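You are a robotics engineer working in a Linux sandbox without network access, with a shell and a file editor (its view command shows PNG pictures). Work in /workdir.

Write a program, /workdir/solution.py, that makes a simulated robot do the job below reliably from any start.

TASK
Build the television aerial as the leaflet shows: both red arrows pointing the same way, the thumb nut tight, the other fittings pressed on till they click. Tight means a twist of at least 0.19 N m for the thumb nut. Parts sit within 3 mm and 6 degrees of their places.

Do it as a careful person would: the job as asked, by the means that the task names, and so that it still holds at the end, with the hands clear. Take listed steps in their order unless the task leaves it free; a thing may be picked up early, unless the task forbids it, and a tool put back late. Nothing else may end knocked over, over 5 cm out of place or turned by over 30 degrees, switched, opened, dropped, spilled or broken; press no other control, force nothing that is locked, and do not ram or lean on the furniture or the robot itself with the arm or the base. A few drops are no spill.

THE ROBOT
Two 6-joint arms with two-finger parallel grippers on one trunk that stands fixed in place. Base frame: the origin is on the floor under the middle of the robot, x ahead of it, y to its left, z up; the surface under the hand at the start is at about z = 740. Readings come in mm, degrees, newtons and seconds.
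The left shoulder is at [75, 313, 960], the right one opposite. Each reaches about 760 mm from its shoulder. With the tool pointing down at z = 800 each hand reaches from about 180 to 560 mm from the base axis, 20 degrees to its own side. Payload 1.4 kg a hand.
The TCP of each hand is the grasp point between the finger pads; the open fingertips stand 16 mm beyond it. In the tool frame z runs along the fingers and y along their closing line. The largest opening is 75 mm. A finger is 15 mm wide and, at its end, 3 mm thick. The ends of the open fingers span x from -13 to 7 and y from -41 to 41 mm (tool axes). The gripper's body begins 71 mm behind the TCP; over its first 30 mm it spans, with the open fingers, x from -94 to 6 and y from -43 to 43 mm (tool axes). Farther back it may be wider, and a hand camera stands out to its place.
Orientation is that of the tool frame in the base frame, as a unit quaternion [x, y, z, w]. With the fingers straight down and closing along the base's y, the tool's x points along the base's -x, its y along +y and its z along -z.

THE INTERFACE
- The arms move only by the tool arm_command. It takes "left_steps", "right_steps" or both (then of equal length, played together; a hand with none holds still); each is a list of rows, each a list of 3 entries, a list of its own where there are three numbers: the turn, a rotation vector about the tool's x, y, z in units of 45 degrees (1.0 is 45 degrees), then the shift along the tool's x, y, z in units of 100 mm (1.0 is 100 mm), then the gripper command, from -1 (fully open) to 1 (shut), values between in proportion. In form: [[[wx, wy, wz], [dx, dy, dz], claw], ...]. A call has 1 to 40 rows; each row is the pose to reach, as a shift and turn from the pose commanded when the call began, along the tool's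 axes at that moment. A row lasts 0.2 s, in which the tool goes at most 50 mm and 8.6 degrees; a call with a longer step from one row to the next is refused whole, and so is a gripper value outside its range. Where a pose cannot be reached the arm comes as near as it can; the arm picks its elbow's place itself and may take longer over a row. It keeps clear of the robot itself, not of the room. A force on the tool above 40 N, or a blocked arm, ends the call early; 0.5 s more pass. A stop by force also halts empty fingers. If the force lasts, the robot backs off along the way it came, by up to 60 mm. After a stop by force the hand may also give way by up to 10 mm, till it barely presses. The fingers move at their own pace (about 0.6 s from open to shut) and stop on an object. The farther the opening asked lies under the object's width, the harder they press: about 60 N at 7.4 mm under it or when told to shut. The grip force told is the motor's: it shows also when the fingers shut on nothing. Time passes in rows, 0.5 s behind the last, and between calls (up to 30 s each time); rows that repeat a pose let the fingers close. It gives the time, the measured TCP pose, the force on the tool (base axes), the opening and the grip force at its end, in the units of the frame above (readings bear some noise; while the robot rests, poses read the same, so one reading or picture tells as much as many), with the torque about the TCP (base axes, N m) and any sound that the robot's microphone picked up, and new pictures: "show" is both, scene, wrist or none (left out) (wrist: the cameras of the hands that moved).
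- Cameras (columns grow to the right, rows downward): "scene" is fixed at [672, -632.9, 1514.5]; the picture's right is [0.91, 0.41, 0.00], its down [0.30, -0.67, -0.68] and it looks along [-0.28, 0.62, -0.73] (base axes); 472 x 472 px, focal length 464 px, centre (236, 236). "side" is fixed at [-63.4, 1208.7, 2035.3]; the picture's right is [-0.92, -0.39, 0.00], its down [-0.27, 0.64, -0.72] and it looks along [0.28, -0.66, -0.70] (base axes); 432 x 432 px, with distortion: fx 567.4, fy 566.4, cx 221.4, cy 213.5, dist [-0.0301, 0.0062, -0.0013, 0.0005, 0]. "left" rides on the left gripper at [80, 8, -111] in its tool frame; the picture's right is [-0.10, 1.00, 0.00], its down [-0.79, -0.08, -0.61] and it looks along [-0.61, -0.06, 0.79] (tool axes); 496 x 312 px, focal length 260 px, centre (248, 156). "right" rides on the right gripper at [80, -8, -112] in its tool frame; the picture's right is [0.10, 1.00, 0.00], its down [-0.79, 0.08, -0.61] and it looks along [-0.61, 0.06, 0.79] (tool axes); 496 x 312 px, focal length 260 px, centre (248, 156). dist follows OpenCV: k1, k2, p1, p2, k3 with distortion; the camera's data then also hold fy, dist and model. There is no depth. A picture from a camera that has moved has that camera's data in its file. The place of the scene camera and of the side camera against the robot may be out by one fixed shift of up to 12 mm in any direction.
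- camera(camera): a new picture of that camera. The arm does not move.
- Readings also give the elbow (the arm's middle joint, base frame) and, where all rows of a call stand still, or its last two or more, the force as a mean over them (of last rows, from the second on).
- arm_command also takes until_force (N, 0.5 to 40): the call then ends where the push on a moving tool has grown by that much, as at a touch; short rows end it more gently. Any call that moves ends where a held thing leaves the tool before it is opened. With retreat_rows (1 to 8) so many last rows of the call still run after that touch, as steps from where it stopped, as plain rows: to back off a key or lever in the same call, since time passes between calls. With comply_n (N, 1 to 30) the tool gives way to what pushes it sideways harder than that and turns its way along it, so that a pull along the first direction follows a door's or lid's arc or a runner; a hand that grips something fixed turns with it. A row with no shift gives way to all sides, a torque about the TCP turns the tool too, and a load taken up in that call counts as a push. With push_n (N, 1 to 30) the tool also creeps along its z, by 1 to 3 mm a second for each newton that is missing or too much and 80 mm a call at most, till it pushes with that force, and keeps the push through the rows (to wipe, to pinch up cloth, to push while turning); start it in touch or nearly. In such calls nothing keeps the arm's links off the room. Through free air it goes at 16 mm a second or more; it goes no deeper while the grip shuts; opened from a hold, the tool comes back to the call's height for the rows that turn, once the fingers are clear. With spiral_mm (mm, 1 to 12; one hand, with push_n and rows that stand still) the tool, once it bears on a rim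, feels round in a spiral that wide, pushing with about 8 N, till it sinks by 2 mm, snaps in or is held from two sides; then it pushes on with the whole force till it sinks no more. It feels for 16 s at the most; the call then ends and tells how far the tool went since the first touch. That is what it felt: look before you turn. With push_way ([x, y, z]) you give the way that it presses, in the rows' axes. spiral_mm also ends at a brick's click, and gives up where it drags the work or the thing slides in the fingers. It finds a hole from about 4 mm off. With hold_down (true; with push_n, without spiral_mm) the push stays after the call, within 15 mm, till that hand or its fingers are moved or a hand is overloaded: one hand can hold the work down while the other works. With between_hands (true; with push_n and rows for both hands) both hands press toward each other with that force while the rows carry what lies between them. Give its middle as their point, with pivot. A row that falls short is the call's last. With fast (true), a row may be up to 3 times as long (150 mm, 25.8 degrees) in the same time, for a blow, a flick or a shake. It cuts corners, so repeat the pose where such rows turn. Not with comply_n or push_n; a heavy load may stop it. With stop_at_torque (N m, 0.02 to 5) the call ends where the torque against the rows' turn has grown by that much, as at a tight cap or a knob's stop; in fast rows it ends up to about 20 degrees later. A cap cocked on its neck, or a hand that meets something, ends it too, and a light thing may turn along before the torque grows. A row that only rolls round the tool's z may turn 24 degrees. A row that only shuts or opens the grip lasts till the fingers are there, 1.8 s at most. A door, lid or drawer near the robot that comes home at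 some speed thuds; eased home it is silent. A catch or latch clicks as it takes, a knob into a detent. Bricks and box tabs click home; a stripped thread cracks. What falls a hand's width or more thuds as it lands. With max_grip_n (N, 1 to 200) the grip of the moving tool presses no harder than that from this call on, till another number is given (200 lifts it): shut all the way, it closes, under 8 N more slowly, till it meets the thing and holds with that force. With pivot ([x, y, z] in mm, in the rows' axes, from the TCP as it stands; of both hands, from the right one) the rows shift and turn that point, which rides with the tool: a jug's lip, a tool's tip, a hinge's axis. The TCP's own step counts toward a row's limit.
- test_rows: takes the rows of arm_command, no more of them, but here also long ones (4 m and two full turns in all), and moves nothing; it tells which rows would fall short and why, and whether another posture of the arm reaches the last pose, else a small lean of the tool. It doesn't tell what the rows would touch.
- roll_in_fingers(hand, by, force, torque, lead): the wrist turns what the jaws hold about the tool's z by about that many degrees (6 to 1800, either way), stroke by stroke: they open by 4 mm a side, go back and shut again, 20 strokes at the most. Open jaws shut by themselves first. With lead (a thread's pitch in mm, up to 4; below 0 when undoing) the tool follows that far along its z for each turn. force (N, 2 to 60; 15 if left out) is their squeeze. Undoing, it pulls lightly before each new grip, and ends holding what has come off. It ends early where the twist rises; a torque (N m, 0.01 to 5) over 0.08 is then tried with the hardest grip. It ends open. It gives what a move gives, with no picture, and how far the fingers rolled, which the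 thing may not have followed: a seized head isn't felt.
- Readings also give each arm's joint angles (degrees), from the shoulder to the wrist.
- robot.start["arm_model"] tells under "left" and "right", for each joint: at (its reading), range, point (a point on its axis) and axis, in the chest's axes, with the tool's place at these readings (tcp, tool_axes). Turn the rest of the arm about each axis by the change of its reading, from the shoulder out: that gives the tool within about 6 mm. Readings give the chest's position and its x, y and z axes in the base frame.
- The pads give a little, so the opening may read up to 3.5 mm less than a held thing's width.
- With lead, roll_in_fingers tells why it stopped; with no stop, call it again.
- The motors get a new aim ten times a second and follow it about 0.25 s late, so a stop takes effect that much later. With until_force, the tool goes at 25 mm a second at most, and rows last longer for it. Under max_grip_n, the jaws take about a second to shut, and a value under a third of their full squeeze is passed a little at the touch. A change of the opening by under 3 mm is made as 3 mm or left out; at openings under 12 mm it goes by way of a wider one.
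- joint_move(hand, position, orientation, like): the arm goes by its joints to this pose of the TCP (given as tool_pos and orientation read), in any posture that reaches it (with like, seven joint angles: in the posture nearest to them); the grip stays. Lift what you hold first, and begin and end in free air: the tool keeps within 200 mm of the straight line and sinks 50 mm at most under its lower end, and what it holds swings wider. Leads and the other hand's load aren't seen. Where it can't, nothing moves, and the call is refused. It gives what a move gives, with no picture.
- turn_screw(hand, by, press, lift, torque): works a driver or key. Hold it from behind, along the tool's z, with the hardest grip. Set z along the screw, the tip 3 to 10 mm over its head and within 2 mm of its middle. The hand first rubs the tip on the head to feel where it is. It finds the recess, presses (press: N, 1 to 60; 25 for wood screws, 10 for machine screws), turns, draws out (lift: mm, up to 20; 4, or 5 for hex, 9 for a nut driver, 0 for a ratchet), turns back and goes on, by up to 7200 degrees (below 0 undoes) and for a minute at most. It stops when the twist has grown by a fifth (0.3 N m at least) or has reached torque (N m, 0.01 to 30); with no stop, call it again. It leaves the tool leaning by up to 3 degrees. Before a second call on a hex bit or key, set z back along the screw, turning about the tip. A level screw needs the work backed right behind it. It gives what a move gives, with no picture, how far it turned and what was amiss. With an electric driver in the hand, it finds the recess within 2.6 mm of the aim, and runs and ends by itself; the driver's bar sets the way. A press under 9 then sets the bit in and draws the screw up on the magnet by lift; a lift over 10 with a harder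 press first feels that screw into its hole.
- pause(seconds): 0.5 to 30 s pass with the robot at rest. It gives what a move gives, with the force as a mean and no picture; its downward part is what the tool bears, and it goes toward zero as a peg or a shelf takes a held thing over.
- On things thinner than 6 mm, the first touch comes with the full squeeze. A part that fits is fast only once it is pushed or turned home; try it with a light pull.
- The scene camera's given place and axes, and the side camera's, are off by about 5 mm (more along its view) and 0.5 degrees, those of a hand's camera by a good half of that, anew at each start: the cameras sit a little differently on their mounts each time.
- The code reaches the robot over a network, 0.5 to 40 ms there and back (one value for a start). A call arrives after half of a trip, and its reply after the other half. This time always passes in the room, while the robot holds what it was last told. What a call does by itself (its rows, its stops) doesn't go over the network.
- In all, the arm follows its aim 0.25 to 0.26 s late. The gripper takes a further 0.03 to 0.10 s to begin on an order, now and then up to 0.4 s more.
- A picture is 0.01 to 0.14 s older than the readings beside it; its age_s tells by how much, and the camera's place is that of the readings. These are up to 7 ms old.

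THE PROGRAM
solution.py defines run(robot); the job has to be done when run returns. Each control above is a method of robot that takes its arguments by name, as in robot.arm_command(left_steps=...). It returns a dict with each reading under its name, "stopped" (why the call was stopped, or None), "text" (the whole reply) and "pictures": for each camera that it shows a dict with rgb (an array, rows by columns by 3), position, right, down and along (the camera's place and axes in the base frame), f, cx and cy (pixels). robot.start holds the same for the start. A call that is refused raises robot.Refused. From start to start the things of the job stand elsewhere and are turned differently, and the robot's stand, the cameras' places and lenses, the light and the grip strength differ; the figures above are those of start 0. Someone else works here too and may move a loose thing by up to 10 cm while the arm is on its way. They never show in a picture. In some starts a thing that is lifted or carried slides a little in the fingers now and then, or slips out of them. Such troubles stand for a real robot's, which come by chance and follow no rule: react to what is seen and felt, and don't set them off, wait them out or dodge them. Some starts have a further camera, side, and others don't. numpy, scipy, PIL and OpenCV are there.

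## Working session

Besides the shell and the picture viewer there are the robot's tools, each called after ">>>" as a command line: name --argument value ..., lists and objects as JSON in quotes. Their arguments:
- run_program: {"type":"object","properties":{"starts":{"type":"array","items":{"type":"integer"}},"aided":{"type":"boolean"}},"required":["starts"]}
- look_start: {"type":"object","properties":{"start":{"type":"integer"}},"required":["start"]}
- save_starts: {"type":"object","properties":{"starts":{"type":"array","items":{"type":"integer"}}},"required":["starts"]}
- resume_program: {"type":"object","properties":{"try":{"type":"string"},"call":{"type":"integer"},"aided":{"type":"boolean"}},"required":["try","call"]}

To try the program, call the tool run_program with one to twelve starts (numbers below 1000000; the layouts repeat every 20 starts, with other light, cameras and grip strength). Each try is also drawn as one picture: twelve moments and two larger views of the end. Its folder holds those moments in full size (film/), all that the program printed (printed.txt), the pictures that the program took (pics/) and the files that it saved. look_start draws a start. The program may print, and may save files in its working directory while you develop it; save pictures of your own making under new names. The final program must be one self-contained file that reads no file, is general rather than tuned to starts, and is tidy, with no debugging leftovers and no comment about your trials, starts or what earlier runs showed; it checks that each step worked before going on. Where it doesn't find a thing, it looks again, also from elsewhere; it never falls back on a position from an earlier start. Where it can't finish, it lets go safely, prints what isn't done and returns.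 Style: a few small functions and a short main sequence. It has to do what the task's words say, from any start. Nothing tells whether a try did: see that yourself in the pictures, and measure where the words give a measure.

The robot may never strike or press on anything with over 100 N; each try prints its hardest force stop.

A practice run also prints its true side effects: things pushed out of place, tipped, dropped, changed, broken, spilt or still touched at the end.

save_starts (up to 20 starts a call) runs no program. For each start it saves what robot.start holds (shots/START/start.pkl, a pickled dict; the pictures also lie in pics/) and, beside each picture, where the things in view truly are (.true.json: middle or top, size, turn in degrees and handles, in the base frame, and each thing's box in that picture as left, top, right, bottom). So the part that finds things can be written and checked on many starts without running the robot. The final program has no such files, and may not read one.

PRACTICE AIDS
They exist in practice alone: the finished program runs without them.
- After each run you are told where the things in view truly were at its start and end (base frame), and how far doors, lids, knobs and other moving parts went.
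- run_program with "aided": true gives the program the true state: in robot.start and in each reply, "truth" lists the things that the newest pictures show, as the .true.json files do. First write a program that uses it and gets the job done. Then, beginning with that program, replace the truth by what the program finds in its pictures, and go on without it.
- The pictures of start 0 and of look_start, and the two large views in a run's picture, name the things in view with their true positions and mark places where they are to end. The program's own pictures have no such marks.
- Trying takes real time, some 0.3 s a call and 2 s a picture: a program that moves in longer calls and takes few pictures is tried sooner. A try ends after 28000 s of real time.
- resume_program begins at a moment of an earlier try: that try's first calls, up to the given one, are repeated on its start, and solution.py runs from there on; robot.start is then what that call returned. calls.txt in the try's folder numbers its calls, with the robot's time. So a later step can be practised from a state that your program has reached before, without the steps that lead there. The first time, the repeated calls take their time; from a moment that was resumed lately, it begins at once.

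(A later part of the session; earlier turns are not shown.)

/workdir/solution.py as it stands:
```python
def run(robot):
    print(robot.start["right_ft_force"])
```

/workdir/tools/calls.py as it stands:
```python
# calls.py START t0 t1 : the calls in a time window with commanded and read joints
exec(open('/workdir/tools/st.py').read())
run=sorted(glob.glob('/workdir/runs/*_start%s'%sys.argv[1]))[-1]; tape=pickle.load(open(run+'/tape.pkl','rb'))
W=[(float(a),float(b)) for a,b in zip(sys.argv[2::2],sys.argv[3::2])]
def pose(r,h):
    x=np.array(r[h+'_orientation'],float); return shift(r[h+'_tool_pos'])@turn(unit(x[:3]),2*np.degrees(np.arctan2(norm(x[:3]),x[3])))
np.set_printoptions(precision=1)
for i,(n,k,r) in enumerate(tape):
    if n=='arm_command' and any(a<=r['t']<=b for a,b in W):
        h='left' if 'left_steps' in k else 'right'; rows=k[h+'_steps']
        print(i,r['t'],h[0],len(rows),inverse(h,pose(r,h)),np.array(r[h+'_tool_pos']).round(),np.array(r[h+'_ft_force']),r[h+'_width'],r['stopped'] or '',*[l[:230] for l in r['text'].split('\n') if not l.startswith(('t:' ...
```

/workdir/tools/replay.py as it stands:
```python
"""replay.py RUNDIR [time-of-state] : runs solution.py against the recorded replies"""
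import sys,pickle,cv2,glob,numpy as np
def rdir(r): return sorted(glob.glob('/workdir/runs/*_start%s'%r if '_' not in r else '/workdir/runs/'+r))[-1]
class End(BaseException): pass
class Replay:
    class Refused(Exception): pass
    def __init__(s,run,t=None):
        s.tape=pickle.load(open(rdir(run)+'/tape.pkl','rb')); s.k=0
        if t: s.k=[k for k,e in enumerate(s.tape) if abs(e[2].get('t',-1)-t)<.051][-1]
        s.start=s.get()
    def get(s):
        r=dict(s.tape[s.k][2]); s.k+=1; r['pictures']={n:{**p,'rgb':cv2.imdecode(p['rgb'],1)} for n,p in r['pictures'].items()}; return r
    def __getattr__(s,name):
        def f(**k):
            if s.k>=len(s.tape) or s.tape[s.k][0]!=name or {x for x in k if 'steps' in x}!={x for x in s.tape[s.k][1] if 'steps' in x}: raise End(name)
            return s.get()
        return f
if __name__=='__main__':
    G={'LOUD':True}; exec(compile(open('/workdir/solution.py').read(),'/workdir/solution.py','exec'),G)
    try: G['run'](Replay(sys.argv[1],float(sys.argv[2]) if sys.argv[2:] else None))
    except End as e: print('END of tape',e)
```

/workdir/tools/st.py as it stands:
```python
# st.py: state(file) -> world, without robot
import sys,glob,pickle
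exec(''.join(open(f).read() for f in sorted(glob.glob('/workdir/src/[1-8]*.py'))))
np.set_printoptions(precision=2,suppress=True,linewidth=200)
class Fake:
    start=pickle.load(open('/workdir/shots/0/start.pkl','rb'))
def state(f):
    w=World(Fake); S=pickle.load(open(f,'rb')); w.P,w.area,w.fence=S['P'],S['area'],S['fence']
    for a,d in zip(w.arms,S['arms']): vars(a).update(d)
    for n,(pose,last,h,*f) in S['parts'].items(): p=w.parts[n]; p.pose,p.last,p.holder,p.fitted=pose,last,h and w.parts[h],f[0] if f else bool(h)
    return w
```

>>> resume_program --try "039_start31" --call 81

```text
start 31: the program ran to its end; ended at 211 s after 0 calls; force stops 0; side effects: ae foot is still touched; ae knob is still touched; picture: runs/041_start31/film.png
truly, at the start (base frame, mm): aerial foot middle [476.0, 138.0, 759.0], turned -88.0 degrees; aerial boom middle [339.0, 58.0, 749.0], turned -86.0 degrees; thick washer middle [378.0, -241.0, 750.0], turned 108.0 degrees; aerial mast middle [380.0, -198.0, 815.0], turned -90.0 degrees; gain knob middle [358.0, -370.0, 756.0], turned -152.0 degrees; thumb nut middle [339.0, -324.0, 755.0], turned -76.0 degrees; reflector grid middle [555.0, -278.0, 797.0], turned 0.0 degrees; loop dipole middle [475.0, -278.0, 760.0], turned 0.0 degrees; dipole lid middle [390.0, -318.0, 754.0], turned 0.0 degrees; director rod middle [388.0, 382.0, 760.0], turned 6.0 degrees; director rod middle [514.0, 395.0, 760.0], turned 6.0 degrees; director rod middle [346.0, 377.0, 760.0], turned 6.0 degrees; director rod middle [472.0, 390.0, 760.0], turned 6.0 degrees; director rod middle [305.0, 373.0, 760.0], turned 6.0 degrees; director rod middle [430.0, 386.0, 760.0], turned 6.0 degrees; director rod middle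 [651.0, 437.0, 747.0], turned -45.0 degrees
truly, at the end (base frame, mm): aerial foot middle [463.0, 25.0, 759.0], turned 80.0 degrees; aerial boom middle [339.0, 58.0, 749.0], turned -86.0 degrees; thick washer middle [378.0, -241.0, 750.0], turned 108.0 degrees; aerial mast middle [463.0, 25.0, 815.0], turned 80.0 degrees; gain knob middle [467.0, -38.0, 777.0], turned 155.0 degrees; thumb nut middle [339.0, -324.0, 755.0], turned -76.0 degrees; reflector grid middle [555.0, -278.0, 797.0], turned 0.0 degrees; loop dipole middle [475.0, -278.0, 760.0], turned 0.0 degrees; dipole lid middle [390.0, -318.0, 754.0], turned 0.0 degrees; director rod middle [388.0, 382.0, 760.0], turned 6.0 degrees; director rod middle [514.0, 395.0, 760.0], turned 6.0 degrees; director rod middle [346.0, 377.0, 760.0], turned 6.0 degrees; director rod middle [472.0, 390.0, 760.0], turned 6.0 degrees; director rod middle [305.0, 373.0, 760.0], turned 6.0 degrees; director rod middle [430.0, 386.0, 760.0], turned 6.0 degrees; director rod middle [651.0, 437.0, 747.0], turned -45.0 degrees
[-0.5, 0.9, 22.4]
```

```bash
cd /workdir && python tools/calls.py 32 171 180.1 808 818| cut -c1-120; sed -i 's/runs\/\*_start%s.%sys.argv\[1\]))\[-1\]/runs\/*_start%s\/tape.pkl'"'"'%sys.argv[1]))[-1][:-9]/' tools/calls.py;  python tools/calls.py 31 197 212| cut -c1-120; sed -i 's#d=$(ls -d /workdir/runs/\*_start$1 | tail -1)#d=$(dirname $(ls /workdir/runs/*_start$1/log.txt | tail -1))#' lg; grep -n "def rdir" -A3 tools/replay.py
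```

```text
64 172.1 r 11 [31.8 40.1 93.6 46.4  1.2 96.4] [390. -48. 794.] [-0.5 -0.3  2. ] 22.4 
65 173.4 r 4 [31.8 40.3 93.6 46.3  1.2 96.3] [390. -48. 794.] [-1.6 -1.   4.2] 22.4 
66 174.8 r 4 [31.7 41.  94.2 45.2  1.7 96.3] [389. -51. 786.] [1.2 0.4 5.6] 22.4 
67 176.1 r 4 [31.8 41.  94.4 44.9  1.9 96.2] [390. -51. 785.] [ 0.   0.3 11.7] 22.4 
68 177.4 r 4 [31.8 41.  94.5 44.8  1.9 96.3] [390. -51. 785.] [ 0.4  1.  12.8] 22.4 
69 178.7 r 4 [31.7 40.9 94.9 44.2  1.9 96.3] [390. -51. 783.] [-0.6  1.3 15.1] 22.4  heard: snap
70 180.0 r 4 [31.9 40.8 94.7 44.3  1.7 96.2] [390. -49. 785.] [ 0.2  1.  -0.8] 22.4 
388 808.6 r 4 [ 37.4  27.   85.1  67.4  -0.6 -33. ] [ 355. -102.  917.] [ 0.2 -1.   0.7] 46.9 
389 811.3 r 11 [ 37.4  27.8  85.5  66.7  -0.6 -33. ] [ 356. -102.  911.] [0.4 0.7 5.1] 46.9 
390 812.5 r 3 [ 37.4  27.7  85.6  66.7  -0.6 -32.9] [ 356. -102.  912.] [1.3 0.8 1.9] 46.9 
391 813.8 r 4 [ 37.4  27.8  85.7  66.5  -0.7 -32.9] [ 355. -102.  910.] [-0.4  0.1  8.3] 46.9 
392 815.1 r 4 [ 37.5  28.   85.5  66.7  -0.7 -32.8] [ 355. -101.  910.] [ 0.1 -0.5 10.7] 46.9  heard: snap
393 816.4 r 4 [ 37.5  27.9  85.5  66.8  -0.5 -32.8] [ 355. -102.  910.] [-0.3 -1.3  0.2] 46.9 
394 817.3 r 1 [ 37.6  27.9  85.5  66.8  -0.3 -32.7] [ 355. -102.  911.] [0.7 0.1 0.7] 63.9 
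73 199.7 r 11 [29.  55.2 65.4 55.9  1.5 81.9] [466. -29. 796.] [1.6 0.3 3.4] 22.2 
74 201.0 r 4 [29.  55.  65.9 55.4  1.3 81.8] [466. -30. 796.] [ 1.2 -0.3  5. ] 22.2 
75 202.3 r 4 [28.8 56.2 65.5 55.3  1.9 81.8] [467. -33. 787.] [2.5 1.4 6.3] 22.2 
76 203.7 r 4 [28.9 56.5 65.2 55.5  1.9 81.7] [467. -32. 786.] [ 1.1  0.3 10.9] 22.2 
77 205.0 r 4 [28.9 57.2 64.1 56.5  2.  81.5] [467. -32. 785.] [-0.9 -0.6 11.6] 22.2 
78 206.3 r 4 [29.  57.2 64.3 56.1  2.  81.4] [466. -32. 784.] [-1.6 -0.3 14.6] 22.2 
79 207.9 r 4 [28.9 57.8 63.4 56.9  1.9 81.3] [467. -32. 783.] [-4.2 -1.6 15.5] 22.2 
80 209.2 r 4 [28.9 58.1 62.9 57.3  2.  81.1] [467. -32. 782.] [-1.9  0.  18.7] 22.2 
81 210.5 r 4 [29.  58.4 62.6 57.5  2.  81.1] [466. -32. 782.] [-0.2  0.1 22.6] 22.2 
82 211.8 r 4 [28.8 58.5 61.1 59.2  1.4 81. ] [467. -32. 788.] [-4.9 -3.7  6. ] 22.2 
3:def rdir(r): return sorted(glob.glob('/workdir/runs/*_start%s'%r if '_' not in r else '/workdir/runs/'+r))[-1]
4-class End(BaseException): pass
5-class Replay:
6-    class Refused(Exception): pass
```

```bash
cd /workdir; ls; wc -l src/*.py; cat mk; nproc; free -g
```

```text
exp
lg
mk
par
pics
rp
runs
seg
shots
solution.py
src
start0
tools
v
   155 src/10_geometry.py
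   123 src/20_shapes.py
   204 src/30_parts.py
   184 src/40_view.py
   178 src/50_arm.py
   250 src/60_world.py
   116 src/70_moves.py
   189 src/75_find.py
   108 src/77_search.py
   181 src/80_plan.py
   245 src/82_hands.py
   161 src/84_foot.py
   103 src/86_nut.py
    93 src/89_job.py
    14 src/90_main.py
  2304 total
#!/bin/bash
# mk [exp]: builds solution.py
cd /workdir
if [ -n "$1" ]; then cat src/[1-8]*.py exp/common.py $(for e in "$@"; do echo exp/$e.py; done) > solution.py; else cat src/*.py > solution.py; fi
python -c "import ast;ast.parse(open('solution.py').read())"
2
               total        used        free      shared  buff/cache   available
Mem:               3           0           3           0           0           3
Swap:              0           0           0
```

```bash
cd /workdir; cat src/30_parts.py src/80_plan.py
```

```text
# ---------------------------------------------------------------- the kit

STUDS = dict(reflector=-178, dipole=-128, red=-82, orange=-46, yellow=46, green=81, blue=116, purple=151, white=186)
ROD_LENGTHS = dict(red=171, orange=161, yellow=151, green=141, blue=131, purple=121, white=111)
ORDER = ('mast', 'knob', 'boom', 'washer', 'nut', 'dipole', 'reflector', 'lid', *ROD_LENGTHS)
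SHINY = .2
PAD = np.array([1, 0, 10.])


def foot_shape():
    top = 28.3
    S = Shape().box(200, 120, 1.3, top, r=30).box(204, 123.8, 0, 1.3, r=32).mark(rect(25.2, 16, top))
    half = [[31.5, 9.4, top], [61.5, 9.4, top], [61.5, 23.7, top]]
    S.mark(half + [[86.5, 0, top]] + [[x, -y, z] for x, y, z in half[::-1]])
    return S.loft(ring(5.7, top, -62, -15), ring(5.7, 38.2, -62, -15), ring(4.1, 39.2, -62, -15))


def boom_shape():
    S = Shape().box(390, 21.9, 1.2, 12, x=3, r=3.5).mark(rect(14.6, 10.7, 12))
    S.box(386, 20, 0, 1.2, x=3, see=0).mark([[18.7, 6.9, 12], [33.7, 0, 12], [18.7, -6.9, 12]])
    for x in STUDS.values():
        S.loft(rect(5.6, 9.5, 12, x), rect(5.6, 9.5, 17.4, x), rect(4, 7.9, 18.4, x))
    return S


def mast_shape():
    return Shape().box(24.4, 15.5, 0, 109.5).box(13.6, 9.7, 109.5, 120).disc(5.5, 120, 133.5, see=.4)


def rod_shape(length):
    S = Shape().box(14, 20, 0, 24).mark(rect(7, 11, 0), -Z, .7)
    seam = rect(14, 20, 7)
    for a, b in zip(seam, np.roll(seam, -1, 0)):
        side = unit((a + b) * [1, 1, 0])[None]
        S.add(a[None], b[None], side, side, .25, True)
    for s in (1, -1):
        S.bar(4.5, (0, 10 * s, 13), (0, length / 2 * s, 13), skip=(0,), see=SHINY)
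    return S


def dipole_shape():
    S = Shape().box(35.6, 48, 0, 23.6, solid=False).box(35.6, 48, 0, 15, see=0)
    S.mark(rect(30.1, 42.4, 23.6)).mark(rect(22.2, 33, 16))
    for s in (1, -1):
        S.box(2.8, 48, 0, 23.6, x=16.4 * s, see=0).box(35.6, 2.8, 0, 23.6, y=22.6 * s, see=0)
        S.disc(5.8, 16, 17.9, y=10.1 * s, skip=(0,)).bar(4.5, (-8, 108 * s, 15), (8, 108 * s, 15), see=0)
        for x in (-11.4, 11.4):
            S.bar(4.5, (x, 24 * s, 15), (x, 102 * s, 15), skip=(0, 1), see=SHINY)
    return S


def reflector_shape():
    S = Shape().box(13.5, 23.4, 0, 15.3).box(9.2, 14.8, 15.3, 97.6)
    for z in (11.6, 34, 56, 78):
        S.bar(3.8, (0, -106, z), (0, 106, z), skip=(0, 1), see=SHINY)
    for y in (-103.8, 103.8):
        S.bar(3.2, (0, y, 11.6), (0, y, 78), skip=(0, 1), see=SHINY)
    return S


def lid_shape():
    return Shape().box(35.7, 47.8, 6.2, 13, r=2).box(29, 41, 0, 6.2, see=.3)


def washer_shape():
    return Shape().disc(25, 0, 4.6).mark(ring(6, 4.6))


def nut_shape():
    return Shape().disc(26.1, 4, 14).disc(14, 0, 4, see=0).mark(ring(12, 14)).mark(ring(5.3, 14), see=.5)


def knob_shape():
    return Shape().loft(ring(23.5, 0), ring(23.5, 11.3), ring(21.1, 16), skip=(1,)).mark(ring(6.5, 0), -Z)


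def fittings_board_shape():
    S = Shape().box(290, 220, 0, 8).box(39.8, 49.5, 8, 22, -55, 80.3)
    for y in (50, -10, -70):
        S.box(5, 5, 8, 12.5, -115, y, see=0)
    return S


def rod_board_shape():
    S = Shape().box(290.6, 180.5, 0, 8)
    for x in range(-126, 127, 42):
        S.box(5.6, 9.5, 8, 12.5, x, see=0)
    return S


def cues_of(name):
    """Marks that tell a part's ends apart, as points on the mark, points beside it and the normal of their face."""
    def across(x, *levels):
        return np.array([[x, y, z] for y in np.linspace(-7, 7, 12) for z in levels])

    if name in ROD_LENGTHS:
        hole = (rect(2.5, 6, 0, r=1), np.r_[rect(10.4, 15.4, 0, r=2), rect(10.4, 6, 0)], -Z)
        return [hole] + [(across(7 * s, 7), across(7 * s, 5.5, 8.5), s * X) for s in (1, -1)]
    return dict(knob=[(ring(3, 0), ring(12, 0), -Z)], nut=[(ring(8.6, 14), ring(18, 14), Z)]).get(name, [])


def grips(point, yaw, width, pitches, price=0, short=0):
    """Ways to hold a part by a point: the tool's pose in the part's frame, the width held and a price."""
    return [(pointing(point, yaw, pitch) @ shift(-PAD - short * Z), width, price) for pitch in pitches]


def shallow(z, yaw, width, pitches):
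    """Ways to hold a flat part with the fingertips no lower than z."""
    return [way for pitch in pitches for way in grips(
        (0, 0, z + 5.75 * (np.cos(np.radians(pitch)) + abs(np.sin(np.radians(pitch))))), yaw, width, [pitch], (pitch / width * 5) ** 2)]


def by_the_ends(z, width, pitches):
    """Ways to hold a part that lies on its side by its top and its bottom."""
    return [(shift(0, 0, z) @ turn(X, side) @ grip, *rest)
            for side in (90, -90) for grip, *rest in grips((0, 0, 0), 0, width, pitches, 5, 3.3)]


def ways_to_hold(name):
    across, along, every, upright = 0, 90, range(-170, 181, 10), range(-30, 61, 10)
    if name in ROD_LENGTHS:
        corners = [a * s for a in (0, 15, 30, 39, 48, 57, 66, 114, 123, 132, 141, 150, 165) for s in (1, -1)][1:]
        return (grips((0, 0, 13), along, 14, upright) + grips((0, 0, 13), across, 20, corners, 25, 9.6)
                + by_the_ends(12, 24, (50, 56, 65, 77, 90, 103, 115, 124, 130)))
    return dict(
        boom=shallow(2.7, across, 22, range(-20, 41, 10)) + shallow(2.7, 180, 22, range(-20, 41, 10))
        + [(pointing((0, 0, 10), yaw, 0, lean) @ shift(-PAD), 22, 40) for yaw in (0, 180) for lean in (-7, 7)],
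        mast=grips((0, 0, 92), across, 15.6, every) + grips((0, 0, 92), along, 24.6, every)
        + grips((0, 0, 96), across, 15.6, every, 12, 3) + grips((0, 0, 60), across, 15.6, every, 8)
        + grips((0, 0, 60), along, 24.6, every, 8),
        dipole=grips((0, 0, 11), along, 35.6, upright),
        reflector=grips((0, 0, 82), along, 9.6, upright) + grips((0, 0, 90), across, 15, upright)
        + grips((0, 0, 90), across, 15, every, 20, 2),
        lid=shallow(7, along, 35.7, range(-20, 41, 10)) + shallow(7, across, 47.8, range(-20, 41, 10)),
        washer=shallow(.8, across, 25, (0, -8, 8, 16, 24, 32)),
        nut=grips((0, 0, 10), across, 26.3, range(-10, 31, 10)) + grips((0, 0, 9), across, 26.3, every, 20, 2)
        + by_the_ends(7, 14, [0]),
        knob=shallow(4.5, across, 23.2, range(-30, 41, 10)) + grips((0, 0, 8), across, 23.2, every, 10, 2)
        + by_the_ends(8, 16, [0])).get(name, [])


# Colours as shares of the table's, each with the range of brightness that it is seen in.
GREY, BLACK, WOOD = ((.62, .65, .7), .25, .82), ((.15, .14, .13), 0, .3), ((.65, .48, .34), .2, .75)
PAINT = dict(red=((.81, .26, .23), .1, .8), orange=((.97, .51, .17), .15, .9), yellow=((1.05, .89, .27), .2, 1.2),
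             green=((.3, .56, .29), .08, .7), blue=((.33, .45, .79), .12, .9), purple=((.45, .3, .62), .1, .8),
             white=((.94, .94, .93), .35, 1.6))


class Part:
    """A thing of the kit. Its pose is given in the frame of the arm or part that holds it, if there is one."""

    def __init__(self, name, shape, symmetry, colours, falls=(), body=0, arrow=None, tip=0, home=None):
        self.name, self.shape, self.colours, self.arrow = name, shape, colours, arrow
        self.ways, self.cues, self.tip, self.home = ways_to_hold(name), cues_of(name), tip, home
        self.turns = np.array([turn(Z, a) for a in np.arange(symmetry) * 360 / symmetry])
        self.plain = .6 if name in ('dipole', 'reflector') else 1
        self.body = shape.boxes[body]
        self.middle = self.body.mean(0)
        self.rests = [self.resting(M) for M in (np.eye(4), *falls)]
        self.pose = self.holder = self.state = self.last = self.shadow = self.leg = None
        self.fitted, self.sought, self.failures = False, False, []
        self.base, self.seat, self.depth, self.force = None, None, 0, 0

    def resting(self, M):
        """The part turned by M, standing on z = 0 with its middle over the origin."""
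        M = M @ shift(-self.middle)
        return shift(0, 0, -apply(M, self.shape.boxes)[..., 2].min()) @ M

    def flipped(self, pose, axis=Y):
        return pose @ shift(self.middle) @ turn(axis, 180) @ shift(-self.middle)

    def place(self):
        """Where the part belongs, in the frame of the foot."""
        return self.base.place() @ self.seat if self.base else np.eye(4)

    def lineage(self):
        return [self] + (self.holder.lineage() if isinstance(self.holder, Part) else [self.holder] if self.holder else [])


def make_kit():
    SIDEWAYS, FORWARD, OVER = turn(X, 90), turn(Y, 90), turn(X, 180)
    parts = [
        Part('foot', foot_shape(), 1, [GREY, PAINT['red']], arrow=(58, 0, 28.4)),
        Part('fittings board', fittings_board_shape(), 1, [WOOD]),
        Part('rod board', rod_board_shape(), 2, [WOOD]),
        Part('boom', boom_shape(), 1, [GREY, PAINT['red']], (SIDEWAYS, inv(SIDEWAYS), OVER), arrow=(23.7, 0, 12.1)),
        Part('dipole', dipole_shape(), 2, [BLACK, PAINT['green']], (OVER, FORWARD), home=shift(40, 0, 8)),
        Part('mast', mast_shape(), 2, [BLACK], (SIDEWAYS, FORWARD), home=shift(-55, 80.3, 8) @ turn(Z, 90)),
        Part('reflector', reflector_shape(), 2, [BLACK], (FORWARD,), body=1, home=shift(120, 0, 8)),
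        Part('knob', knob_shape(), 24, [((.25, .56, .58), .1, .9)], (SIDEWAYS, OVER), tip=20),
        Part('lid', lid_shape(), 2, [((.43, .44, .48), .1, .62)], (OVER,)),
        Part('nut', nut_shape(), 24, [((.28, .28, .29), 0, .45), PAINT['yellow']], (OVER, SIDEWAYS), tip=20),
        Part('washer', washer_shape(), 24, [((.86, .88, .91), .4, 3)])]
    parts += [Part(name, rod_shape(length), 2, [PAINT[name]], (FORWARD, OVER), tip=15)
              for name, length in ROD_LENGTHS.items()]
    kit = {part.name: part for part in parts}
    places = [('mast', 'foot', (0, 0, 8.3), 20, 28), ('knob', 'foot', (-62, -15, 28.5), 10.5, 24),
              ('boom', 'mast', (0, 0, 109.5), 11, 0), ('washer', 'boom', (0, 0, 12), 11.3, 0), ('nut', 'boom', (0, 0, 16.6), 7.4, 0),
              ('lid', 'dipole', (0, 0, 20.2), 3.4, 24)] + [(name, 'boom', (x, 0, 12), 6.4, 24) for name, x in STUDS.items()]
    for name, base, seat, depth, force in places:
        kit[name].base, kit[name].seat, kit[name].depth, kit[name].force = kit[base], shift(seat), depth, force
    return kit


# ---------------------------------------------------------------- planning a move

BACK_OFF = 45
LEG = 60
TIPS, REST_OF_HAND = [0, 3], [1, 2, 4, 5, 6, 7, 8, 9]


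def strain(arm, G, pressing=False):
    """A price for tool poses that are slanted or near the joints' limits, or in which the wrist is too soft to press."""
    Q = arm.solve(G)
    spare, slant = arm.leeway(Q), np.degrees(np.arccos(np.clip(-G[..., 2, 2], -1, 1)))
    price = np.maximum(0, 22 - spare) * 1.5 + np.maximum(0, 60 - Q[..., 2]) / 2 + slant ** 2 / 150
    if pressing:
        azimuth, pitch = np.radians([Q[..., 0], Q[..., 1:4].sum(-1)])
        lever = norm(G[..., :2, :3] @ TCP[:3, 3] + 74 * np.stack([np.cos(azimuth), np.sin(azimuth)], -1) * np.sin(pitch)[..., None])
        price += np.minimum(np.maximum(0, lever - 70) ** 2 / 60, 3 * LEG)
    return np.where(spare < 6, np.inf, price)


def fitting(world, arm, G, width, boxes, rise):
    """The price of the hand's want of room in a pose, and the opening that suits there."""
    Q = arm.solve(np.array([G, G @ shift(0, 0, -BACK_OFF), shift(0, 0, rise) @ G]))
    if arm.leeway(Q).min() < 4:
        return np.inf, None
    options = [(np.inf, None)]
    for spare in (16, 11, 7):
        hand = hand_bodies(width, spare)
        tips = separation(apply(G, hand[TIPS]), boxes)
        sides = min(separation(apply(G @ shift(0, 0, -4), hand[TIPS]), boxes), tips + 4)
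        room = min(world.room(arm, q, hand[REST_OF_HAND], boxes) for q in Q)
        if tips > -1.5 and sides > .5 and room > 2.5:
            price = 5 * max(0, 4 - sides) + 2 * max(0, 14 - room) + 6 * max(0, 8 - room) + 1.5 * (16 - spare)
            options.append((price, width + spare))
        if options[-1][0] < 7 or room < -4 or tips < -5:
            break
    return min(options, key=lambda option: option[0])


class Floor:
    """A map of how far each place of the table is from the things on it and from its bounds."""

    def __init__(self, world, boxes, margin=(0, 0)):
        self.low = world.area[0] - 40
        self.points = grid(self.low, world.area[1] + 120)
        inside = (self.points[..., :2] > world.area[0]) & (self.points[..., :2] < world.area[1] + margin)
        free = inside.all(-1).astype('u1')
        for box in boxes:
            cv2.fillConvexPoly(free, cv2.convexHull(np.rint((box[:, 1::-1] - self.low[::-1]) / CELL).astype('i4')), 0)
        self.map = cv2.distanceTransform(free, cv2.DIST_L2, 5) * CELL - CELL / 2

    def room(self, points):
        k = np.clip(np.rint((points[..., :2] - self.low) / CELL).astype(int), 0, np.subtract(self.map.shape, 1))
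        return self.map[k[..., 0], k[..., 1]]


def free_spots(world, part):
    """Places, well apart, where the table or a board is flat and free."""
    boxes = world.boxes([other for other in world.known() if other is not part])
    low = boxes[:, :, 2].max(1) < BOARD + 6
    floor = Floor(world, boxes[~low])
    floor.points[..., 2] = world.ground(floor.points)
    size = min(norm((part.body - part.middle)[0, :2]), 25) + 12
    rough = cv2.morphologyEx(floor.points[..., 2], cv2.MORPH_GRADIENT, np.ones((2 * int(size / CELL) + 1,) * 2)) > 1
    rough |= Floor(world, boxes[low & (boxes[:, :, 2].min(1) > TABLE + 4)]).map < size
    reach = np.min([np.abs(norm(floor.points[..., :2] - shoulder(hand)[:2]) - 330) for hand in SIDE], 0)
    score = np.minimum(floor.map, 70) - reach / 6 - norm(floor.points - world.middle(part)) / 20
    score[rough | (floor.map < size)] = -np.inf
    for _ in range(16):
        spot = floor.points[np.unravel_index(score.argmax(), score.shape)]
        if score.max() > -np.inf:
            yield spot
        score[norm(floor.points - spot) < 55] = -np.inf


def waystations(world, part):
    """Poses in which a part may be set down to be taken anew."""
    rests = part.rests if abs(world.where(part)[2, 2]) < .9 or world.where(part)[2, 2] < 0 else part.rests[:1]
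    return [shift(spot) @ turn(Z, yaw) @ rest for spot in free_spots(world, part) for rest in rests
            for yaw in range(0, 360 // len(part.turns) if abs(rest[2, 2]) > .9 else 360, 30)]


class Leg:
    """One move of a part: the arm, its grip, the openings at both ends and the pose that the part is left in."""

    def __init__(self, taking, arm, grip, width, openings, target, settled):
        self.taking, self.arm, self.grip, self.width, self.openings = taking, arm, grip, width, openings
        self.target, self.settled = target, settled


class Planner:
    """Finds the cheapest moves that take a part from the first of some poses to the second by way of the
    others, or aside to any of these. Prices are kept for taking and leaving, by pose, arm, turn of the part and grip.
    They hold the arm's strain at first; the room for the hand is added where it matters."""

    def __init__(self, world, part, poses, aside=False):
        self.world, self.part = world, part
        self.goals = np.arange(len(poses)) > 1 if aside else np.arange(len(poses)) == 1
        self.boxes = [world.obstacles(arm, [part]) for arm in world.arms]
        own = as_boxes(part.shape.boxes)
        self.ways = [way for way in part.ways if separation(apply(way[0], hand_bodies(way[1], 7)[REST_OF_HAND]), own) > 1]
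        self.grips = np.array([way[0] for way in self.ways])
        tips = np.array([0, part.tip, -part.tip] if part.tip else [0])
        self.options = np.array([M @ shift(part.middle) @ turn(Y, tip) @ shift(-part.middle) for tip in tips for M in part.turns])
        self.poses = np.array(poses)[:, None] @ self.options
        lowest = (self.poses[:, :, 2, :3] @ part.body.T).min(-1) + self.poses[:, :, 2, 3]
        self.poses[2:, len(part.turns):, 2, 3] += (lowest[:, :1] - lowest)[2:, len(part.turns):]
        G = self.poses[:, :, None] @ self.grips
        clear = (G[..., 2, :3] @ hand_bodies(30)[[2, 6, 9], :].reshape(-1, 3).T).min(-1) + G[..., 2, 3] > TABLE + 3
        prices = np.full((len(poses), len(world.arms)) + G.shape[1:3], np.inf)
        for k, arm in enumerate(world.arms):
            prices[:, k][clear] = strain(arm, G[clear])
            prices[1, k] = strain(arm, G[1], part.force > 0)
        if part.name == 'nut':
            prices[1] += 500 / ((prices[1] < np.inf).sum(1, keepdims=True) + 1e-3)
        tipped = np.repeat(tips != 0, len(part.turns))[:, None]
        self.prices = np.array([np.where(tipped, np.inf, prices), prices + 15 * tipped])
        self.prices[1, 0] = self.prices[0, 1] = np.inf
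        self.prices[1, 1, :, len(part.turns):] = np.inf
        self.openings, self.free = {}, {0, 1}
        for _, _, arm, _, way in part.failures:
            self.prices[0, :, arm, :, way] += 25
        if part.holder in world.arms:
            self.prices[0, 0] = np.inf
            self.prices[part.leg.taking], self.openings[part.leg.taking] = 0, None

    def cheapest(self):
        """The cheapest moves by the prices as they stand, as indices of their takings and leavings."""
        take, leave = self.prices.min(3)
        take = take + [way[2] + LEG for way in self.ways]
        onward = [np.where(self.goals, 0, np.inf)]
        for _ in range(4):
            held = (leave + onward[-1][:, None, None]).min(0)
            onward.append(np.minimum(onward[0], (take + held).min((1, 2))))
        pose, steps = 0, []
        while not self.goals[pose] and onward[-1][pose] < np.inf:
            onward.pop()
            ends = leave + onward[-1][:, None, None]
            arm, way = np.unravel_index((take[pose] + ends.min(0)).argmin(), take[pose].shape)
            for side, pose in enumerate((pose, ends[:, arm, way].argmin())):
                steps.append((side, pose, arm, self.prices[side, pose, arm, :, way].argmin(), way))
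        return steps

    def check(self, step):
        side, pose, arm, option, way = step
        if pose not in self.free:
            self.free.add(pose)
            if separation(apply(shift(1.5 * Z) @ self.poses[pose, 0], self.part.shape.boxes), self.boxes[arm]) < 1:
                self.prices[:, pose] = np.inf
                return
        price, self.openings[step] = fitting(self.world, self.world.arms[arm], self.poses[pose, option] @ self.grips[way],
                                             self.ways[way][1], self.boxes[arm], 20 + self.part.depth * (pose < 2))
        self.prices[step] += price

    def solve(self):
        """The first of the cheapest moves and the price of them all."""
        for _ in range(2500):
            steps = self.cheapest()
            if not steps:
                break
            open_steps = [step for step in steps if step not in self.openings]
            if open_steps:
                self.check(min(open_steps, key=lambda step: step[1]))
                continue
            (_, _, arm, turned, way), (_, pose, _, option, _) = steps[:2]
            back = inv(self.options[turned])
            return (Leg(steps[0], self.world.arms[arm], self.options[turned] @ self.grips[way], self.ways[way][1],
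                        [self.openings[step] for step in steps[:2]], self.poses[pose, option] @ back,
                        None if pose == 1 else self.poses[pose, option % len(self.part.turns)] @ back),
                    sum(self.prices[step] + (self.ways[step[4]][2] + LEG) / 2 for step in steps))
        return None, np.inf


def plan(world, part):
    """The next move of a part on the way to its seat, if there is one, and the price of the whole way."""
    ends = [world.where(part), world.where(part.base) @ part.seat]
    leg, price = Planner(world, part, ends).solve()
    if price > 2 * LEG + 20 and part.holder is not part.base:
        return min((leg, price), Planner(world, part, ends + waystations(world, part)).solve(), key=lambda plan: plan[1])
    return leg, price
```

```bash
cd /workdir; cat src/82_hands.py src/89_job.py src/90_main.py
```

```text
# ---------------------------------------------------------------- taking and placing

def shows(world, view, part):
    """Takes in what a picture shows of a part; None if it is out of sight. Few edges show on a dark part."""
    quality, n = world.track(view, part, .45 * part.plain)
    return bool(quality > .45 * part.plain or world.track(view, part, .55 * part.plain, 3)[0] > .55 * part.plain) if n else None


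def see(world, arm, *parts):
    """Takes in the hand's newest picture, which has to show some parts where they are thought to be."""
    view = picture(world, arm)
    for part in parts:
        if shows(world, view, part) is False:
            raise Astray(part)
    return view


def grasp(world, arm, part, grip, width, opening):
    """Comes down on a part under the camera's eye and shuts the fingers on it."""
    planned = world.where(part)
    arm.set_opening(opening)
    travel(world, arm, planned @ grip @ shift(0, 0, -BACK_OFF), show=True)
    view = see(world, arm, *part.lineage()[::-1])
    if apart(planned, world.where(part))[0] > 15 or not part.holder and world.right_way_round(view, part) < -1.2:
        raise Astray(part)
    arm.line(world.where(part) @ grip @ shift(0, 0, -16), show=True)
    see(world, arm, *part.lineage()[::-1])
    arm.line(world.where(part) @ grip @ shift(0, 0, -10), 4)
    if arm.line(world.where(part) @ grip, 3, free=False):
        arm.open(0)
    if not -4.5 < arm.width - width < 2.5:
        arm.open(opening)
        arm.line(arm.tool @ shift(0, 0, -BACK_OFF), free=False)
        raise Trouble('the fingers have missed the %s' % part.name)


def take_hold(world, arm, part, grip):
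    """Books a part as held, centred between the fingers and square to them."""
    pose = inv(arm.tool) @ world.where(part)
    seen = apply(pose @ grip, PAD)
    pose = shift(seen * [1, 0, 1]) @ aligning(pose[:3, :3] @ unit(grip[:3, 1] * (np.abs(grip[:3, 1]) > .15)), Y) @ shift(-seen) @ pose
    world.put(part, pose, spread(1, .3, 1, 1, 2.5, 1, about=inv(pose) @ shift(PAD)), arm)
    arm.load, arm.held = part, arm.width


def see_load(world, arm, *others):
    """Takes in a picture of the held part, which may have slid down in the fingers, and of other parts."""
    part = arm.load
    view, pad = see(world, arm, *others), inv(part.pose) @ shift(PAD)
    down = pad @ aligning(Z, unit(-arm.tool[2, :3] * [1, 0, 1]))
    world.loosen(part, spread(.15, .05, .15, .1, .3, .1, about=pad))
    before, results = world.snapshot(), []
    for favour, slid, swung in ((.24, 0, 0), (.16, 3, 0), (.13, 9, 0), (0, 3, 12), (0, 3, -12), (0, 3, 28), (0, 3, -28)):
        if swung and max(result[0] for result in results) > .86:
            break
        if slid:
            world.loosen(part, spread(1, 0, 5 if swung else 3, 1, 10 if swung or part.body[:, 0].max() > 50 else 3, 1, about=down))
        part.pose = part.pose @ shift(slid * down[:3, 2]) @ pad @ turn(Y, swung) @ inv(pad)
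        results.append((favour + world.track(view, part, .4 * part.plain)[0] / part.plain, world.snapshot()))
        world.go_back(before)
    world.go_back(max(results, key=lambda result: result[0])[1])


def pick_up(world, part, leg, lift=True):
    arm = leg.arm
    grasp(world, arm, part, leg.grip, leg.width, leg.openings[0])
    take_hold(world, arm, part, leg.grip)
    if lift:
        arm.line(shift(0, 0, 10) @ arm.tool, 4, free=False)
        arm.line(shift(0, 0, 12 + part.depth) @ arm.tool, 10, show=True)
        see_load(world, arm)


def let_go(world, arm, opening, pose, covariance, holder=None):
    """Opens the fingers and draws the hand back."""
    part, arm.load = arm.load, None
    world.put(part, pose, covariance, holder)
    arm.open(opening)
    arm.line(arm.tool @ shift(0, 0, -BACK_OFF), 8, free=False, show=True)


def check_room(world, part, pose):
    """Makes sure that the hand, as it now holds a part, can bring it to a pose."""
    arm = part.holder
    q, hand = arm.solve(pose @ inv(part.pose)), hand_bodies(arm.width)[REST_OF_HAND]
    if arm.leeway(q) < 0 or world.room(arm, q, hand, world.obstacles(arm)) < -1.5:
        raise Trouble('the %s has shifted too far in the fingers' % part.name)


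def set_down(world, part, leg):
    """Leaves the held part on the table or a board."""
    arm = leg.arm
    travel(world, arm, shift(0, 0, 25) @ leg.target @ inv(part.pose), show=True)
    see_load(world, arm)
    arm.line(shift(0, 0, 6) @ leg.target @ inv(part.pose), 6)
    arm.line(shift(0, 0, -1.5) @ leg.target @ inv(part.pose), 2, free=False)
    arm.bear(-1.5 * Z, PAD)
    let_go(world, arm, leg.openings[1], leg.settled, spread(2, 2, 1, 1, 1, 3))


def height(world, part):
    """How far a part stands over its seat."""
    return (inv(world.where(part.base) @ part.seat) @ world.where(part))[2, 3]


def carry_to(world, part, goal, pace, **options):
    """Moves a held part straight to a pose that is given in the frame of its base."""
    return part.holder.line(world.where(part.base) @ goal @ inv(part.pose), pace, **options)


def miss(world, part, goal):
    return gap(world.where(part.base) @ goal, world.where(part))


def settle(world, part, goal):
    """Brings a held part to a pose in free air, by the arm's readings."""
    for _ in range(4):
        part.holder.target = part.holder.q
        carry_to(world, part, goal, 2)
        if norm(miss(world, part, goal)[:2]) < .6:
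            break
    if norm(miss(world, part, goal)[:3]) > 7:
        raise Trouble('something is in the way of the %s' % part.name)


def hover(world, part, goal):
    """Brings a held part to a pose in free air, guided by pictures of it and its base."""
    for _ in range(3):
        carry_to(world, part, goal @ shift(2 * Z), 6, show=True)
        see_load(world, part.holder, *part.base.lineage()[::-1])
        if norm(miss(world, part, goal @ shift(2 * Z)) * [1, 1, 1, 70, 70, 70]) < 4:
            break
    settle(world, part, goal)


def arrive(world, part, seat):
    """Carries the held part to over its seat. The boom would hide the mast, so it comes from the side."""
    arm, over = part.holder, part.depth + 3 + 14 * (part.name == 'boom')
    aside = -22 * SIDE[arm.hand] * np.sign((seat @ inv(part.pose))[1, 1]) * (part.name == 'boom')
    check_room(world, part, world.where(part.base) @ seat)
    stations = arm.solve(np.array([world.where(part.base) @ seat @ shift(0, k * aside, over + up) @ inv(part.pose)
                                   for up in (19, 6) for k in (1, -1.35)]))
    travel(world, arm, stations[np.minimum(arm.leeway(stations), 5).argmax()], show=True)
    see_load(world, arm, *part.base.lineage()[::-1])
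    if aside:
        hover(world, part, seat @ shift(0, 0, over))
    hover(world, part, seat @ shift(0, 0, part.depth + 3))
    check_room(world, part, world.where(part.base) @ seat)


def wipes(world, part, seat):
    """Ways of wiping the held part over the rim of its seat, as poses: it is tilted so that an edge dips in,
    drawn along till that edge catches, and righted."""
    arm, level = part.holder, np.eye(4)
    for k in range(8):
        way, aside = apply(turn(Z, 45 + 90 * k + 45 * (k // 4)), [X, 1.5 * (k // 4) * Y])
        tilt = turn(np.cross(Z, way), -6 if part.name in ('mast', 'lid') else 6)
        poses = np.array([seat @ shift(aside + along * way + (part.depth + up) * Z) @ M for along, up, M in (
            (1.8, 4.5, tilt), (1.8, -4, tilt), (-6, -4, tilt), (-4, -5, level), (0, -6.5, level))])
        if arm.leeway(arm.solve(world.where(part.base) @ poses @ inv(part.pose))).min() > 0:
            yield poses


def goes_in(world, part, seat):
    """Presses the held part home, unless it has come down on the rim or beside it. Tells whether it is down."""
    if norm(miss(world, part, seat)[:2]) > 6 or height(world, part) > max(part.depth - .6, 4.4):
        return False
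    if height(world, part) < part.depth - 2:
        carry_to(world, part, seat @ shift(-2.5 * Z), 2, free=False)
    return press_home(world, part) or -5 < height(world, part) < min(2 + part.depth / 4, part.depth - 3)


def enter(world, part, seat):
    """Lowers the held part onto its seat and presses it home. Where it lands on the rim,
    that tells its true height, and it is wiped over the rim from one side after another."""
    arm = part.holder
    arm.clicked = False
    carry_to(world, part, seat @ shift(0, 0, part.depth - 8), 1.2, free=False)
    if goes_in(world, part, seat):
        return
    for k, poses in enumerate(wipes(world, part, seat)):
        landing, excess = arm.read, height(world, part) - part.depth
        if excess > 8:
            break
        world.jostle(.2, .2)
        arm.line(shift((6 + max(0, -excess)) * Z) @ arm.tool, 3, free=False)
        if k % 2:
            hover(world, part, seat @ shift(0, 0, part.depth + 4 + max(0, excess)))
        if excess > -3:
            world.touch(part, landing)
        settle(world, part, poses[0])
        arm.glide(*zip((7, 12, 6, 5), world.where(part.base) @ poses[1:] @ inv(part.pose)), free=False)
        if goes_in(world, part, seat):
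            return
    raise Trouble("the %s doesn't go in" % part.name)


def press_home(world, part):
    """Presses harder and harder till the part clicks; a part without a catch is pressed lightly."""
    arm = part.holder
    for force in (8, 11, 13, 15, 17, 19, 22, 26) if part.force else (3, 5):
        if arm.clicked or force > max(part.force, 5) or height(world, part) < -6 or not arm.bear(-force * Z, part.pose[:3, 3]):
            break
    arm.relax()
    return arm.clicked


def holds_fast(part):
    """Whether a held part stays where it is under a light pull."""
    arm, level = part.holder, part.holder.tool[2, 3]
    arm.bear(4.5 * Z, part.pose[:3, 3])
    fast = arm.tool[2, 3] < level + 3
    arm.relax()
    return fast


def confirm(world, part):
    """Whether a part is seen where it is thought to be, from the hand's present place or from another."""
    arm, ways = part.leg.arm, []
    view = picture(world, arm)
    while view is not None:
        if [shows(world, view, link) for link in part.lineage()[::-1]][-1]:
            return True
        view = look_at(world, world.middle(part), 170, ways, [arm]) if len(ways) < 2 else None
    return False


def fit_on(world, part, leg, seated):
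    """Puts the held part on its seat, lets go and looks whether it sits."""
    arm = leg.arm
    seat = inv(world.where(part.base)) @ leg.target
    home = seated and part.force and (press_home(world, part) or holds_fast(part))
    if not home:
        arrive(world, part, seat)
        enter(world, part, seat)
        home = arm.clicked or not part.force
    world.jostle(.5, .3)
    let_go(world, arm, leg.openings[1], part.seat @ shift(0, 0, 0 if home else 2), spread(.4, .4, 1.5, .7, .7, 1), part.base)
    home = home or arm.clicked
    if not confirm(world, part):
        raise Astray(part)
    if not home or height(world, part) > 2.5:
        raise Trouble("the %s isn't home" % part.name)


# ---------------------------------------------------------------- the job

def move(world, part):
    """Makes one move with a part: to its seat, or to a place from where it can be taken better.
    Tells whether the part is fitted."""
    seated = part.holder is part.base
    if seated and part.name == 'nut':
        tighten(world, part)
        return True
    if part.holder is None:
        locate(world, part)
    leg = plan(world, part)[0]
    if leg is None:
        raise Trouble('no way was found to move the %s' % part.name)
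    part.leg = leg
    if leg.arm.load is None:
        leg.arm.clicked = False
        pick_up(world, part, leg, not seated)
    if leg.settled is not None:
        set_down(world, part, leg)
    elif part.name == 'nut':
        start_nut(world, part, leg)
    else:
        fit_on(world, part, leg, seated)
        return True
    return False


def withdraw(world):
    """Takes the hands a little away from whatever they are near."""
    for arm in world.arms:
        arm.rebase()
        near = world.room(arm, arm.q, world.hand(arm), world.obstacles(arm, now=True)) < 10
        if not arm.load and (near or arm.claw == 1):
            arm.open(max(arm.width + 8, 30))
        if near:
            arm.line(shift(30 * Z) @ arm.tool if arm.load else arm.tool @ shift(-30 * Z), 6, free=False)


def put_aside(world, part):
    """Sets a held part down wherever there is room."""
    leg = Planner(world, part, [world.where(part)] * 2 + waystations(world, part), aside=True).solve()[0]
    if leg is None:
        raise Trouble('there is no place to put the %s down' % part.name)
    set_down(world, part, leg)


def recover(world, part, trouble):
    """Gets ready to go on after a mishap."""
    if part.leg:
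        part.failures.append(part.leg.taking)
    lost, held = getattr(trouble, 'part', None), any(arm.load for arm in world.arms)
    if lost is part and part.holder and not held:
        world.forget(part)
    withdraw(world)
    if lost not in (None, part) or part.base is None:
        world.jostle(0, 0)
        if lost and lost.holder:
            world.loosen(lost, spread(.7, .7, .7, 1, 1, 3))
        locate(world, world.parts['foot'])
    elif held:
        put_aside(world, part)


def persist(world, part, action):
    """Repeats an action on a part till it tells that it is done, and tries again where something goes wrong."""
    trouble = None
    for _ in range(12):
        try:
            if trouble:
                recover(world, part, trouble)
            trouble = None
            if action(world, part):
                part.fitted = True
                return
        except Trouble as mishap:
            print('Trying again:', mishap)
            trouble = mishap
    raise Trouble('the %s could not be put in place' % part.name)


def stand_clear(world):
    """Puts down what is still held and takes both hands away."""
    for arm in world.arms:
        try:
            withdraw(world)
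            if arm.load:
                put_aside(world, arm.load)
            go(world, arm, rest(arm.hand))
        except Trouble as trouble:
            print('While standing clear:', trouble)


def run(robot):
    world = World(robot)
    try:
        survey(world)
        for name in ORDER:
            persist(world, world.parts[name], move)
            if name == 'mast':
                persist(world, world.parts['foot'], bring_foot)
        print('The aerial is built.')
    except (Trouble, robot.Refused) as trouble:
        print('Stopped: %s. Not done: %s.' % (trouble, ', '.join(name for name in ORDER if not world.parts[name].fitted)))
    stand_clear(world)
```

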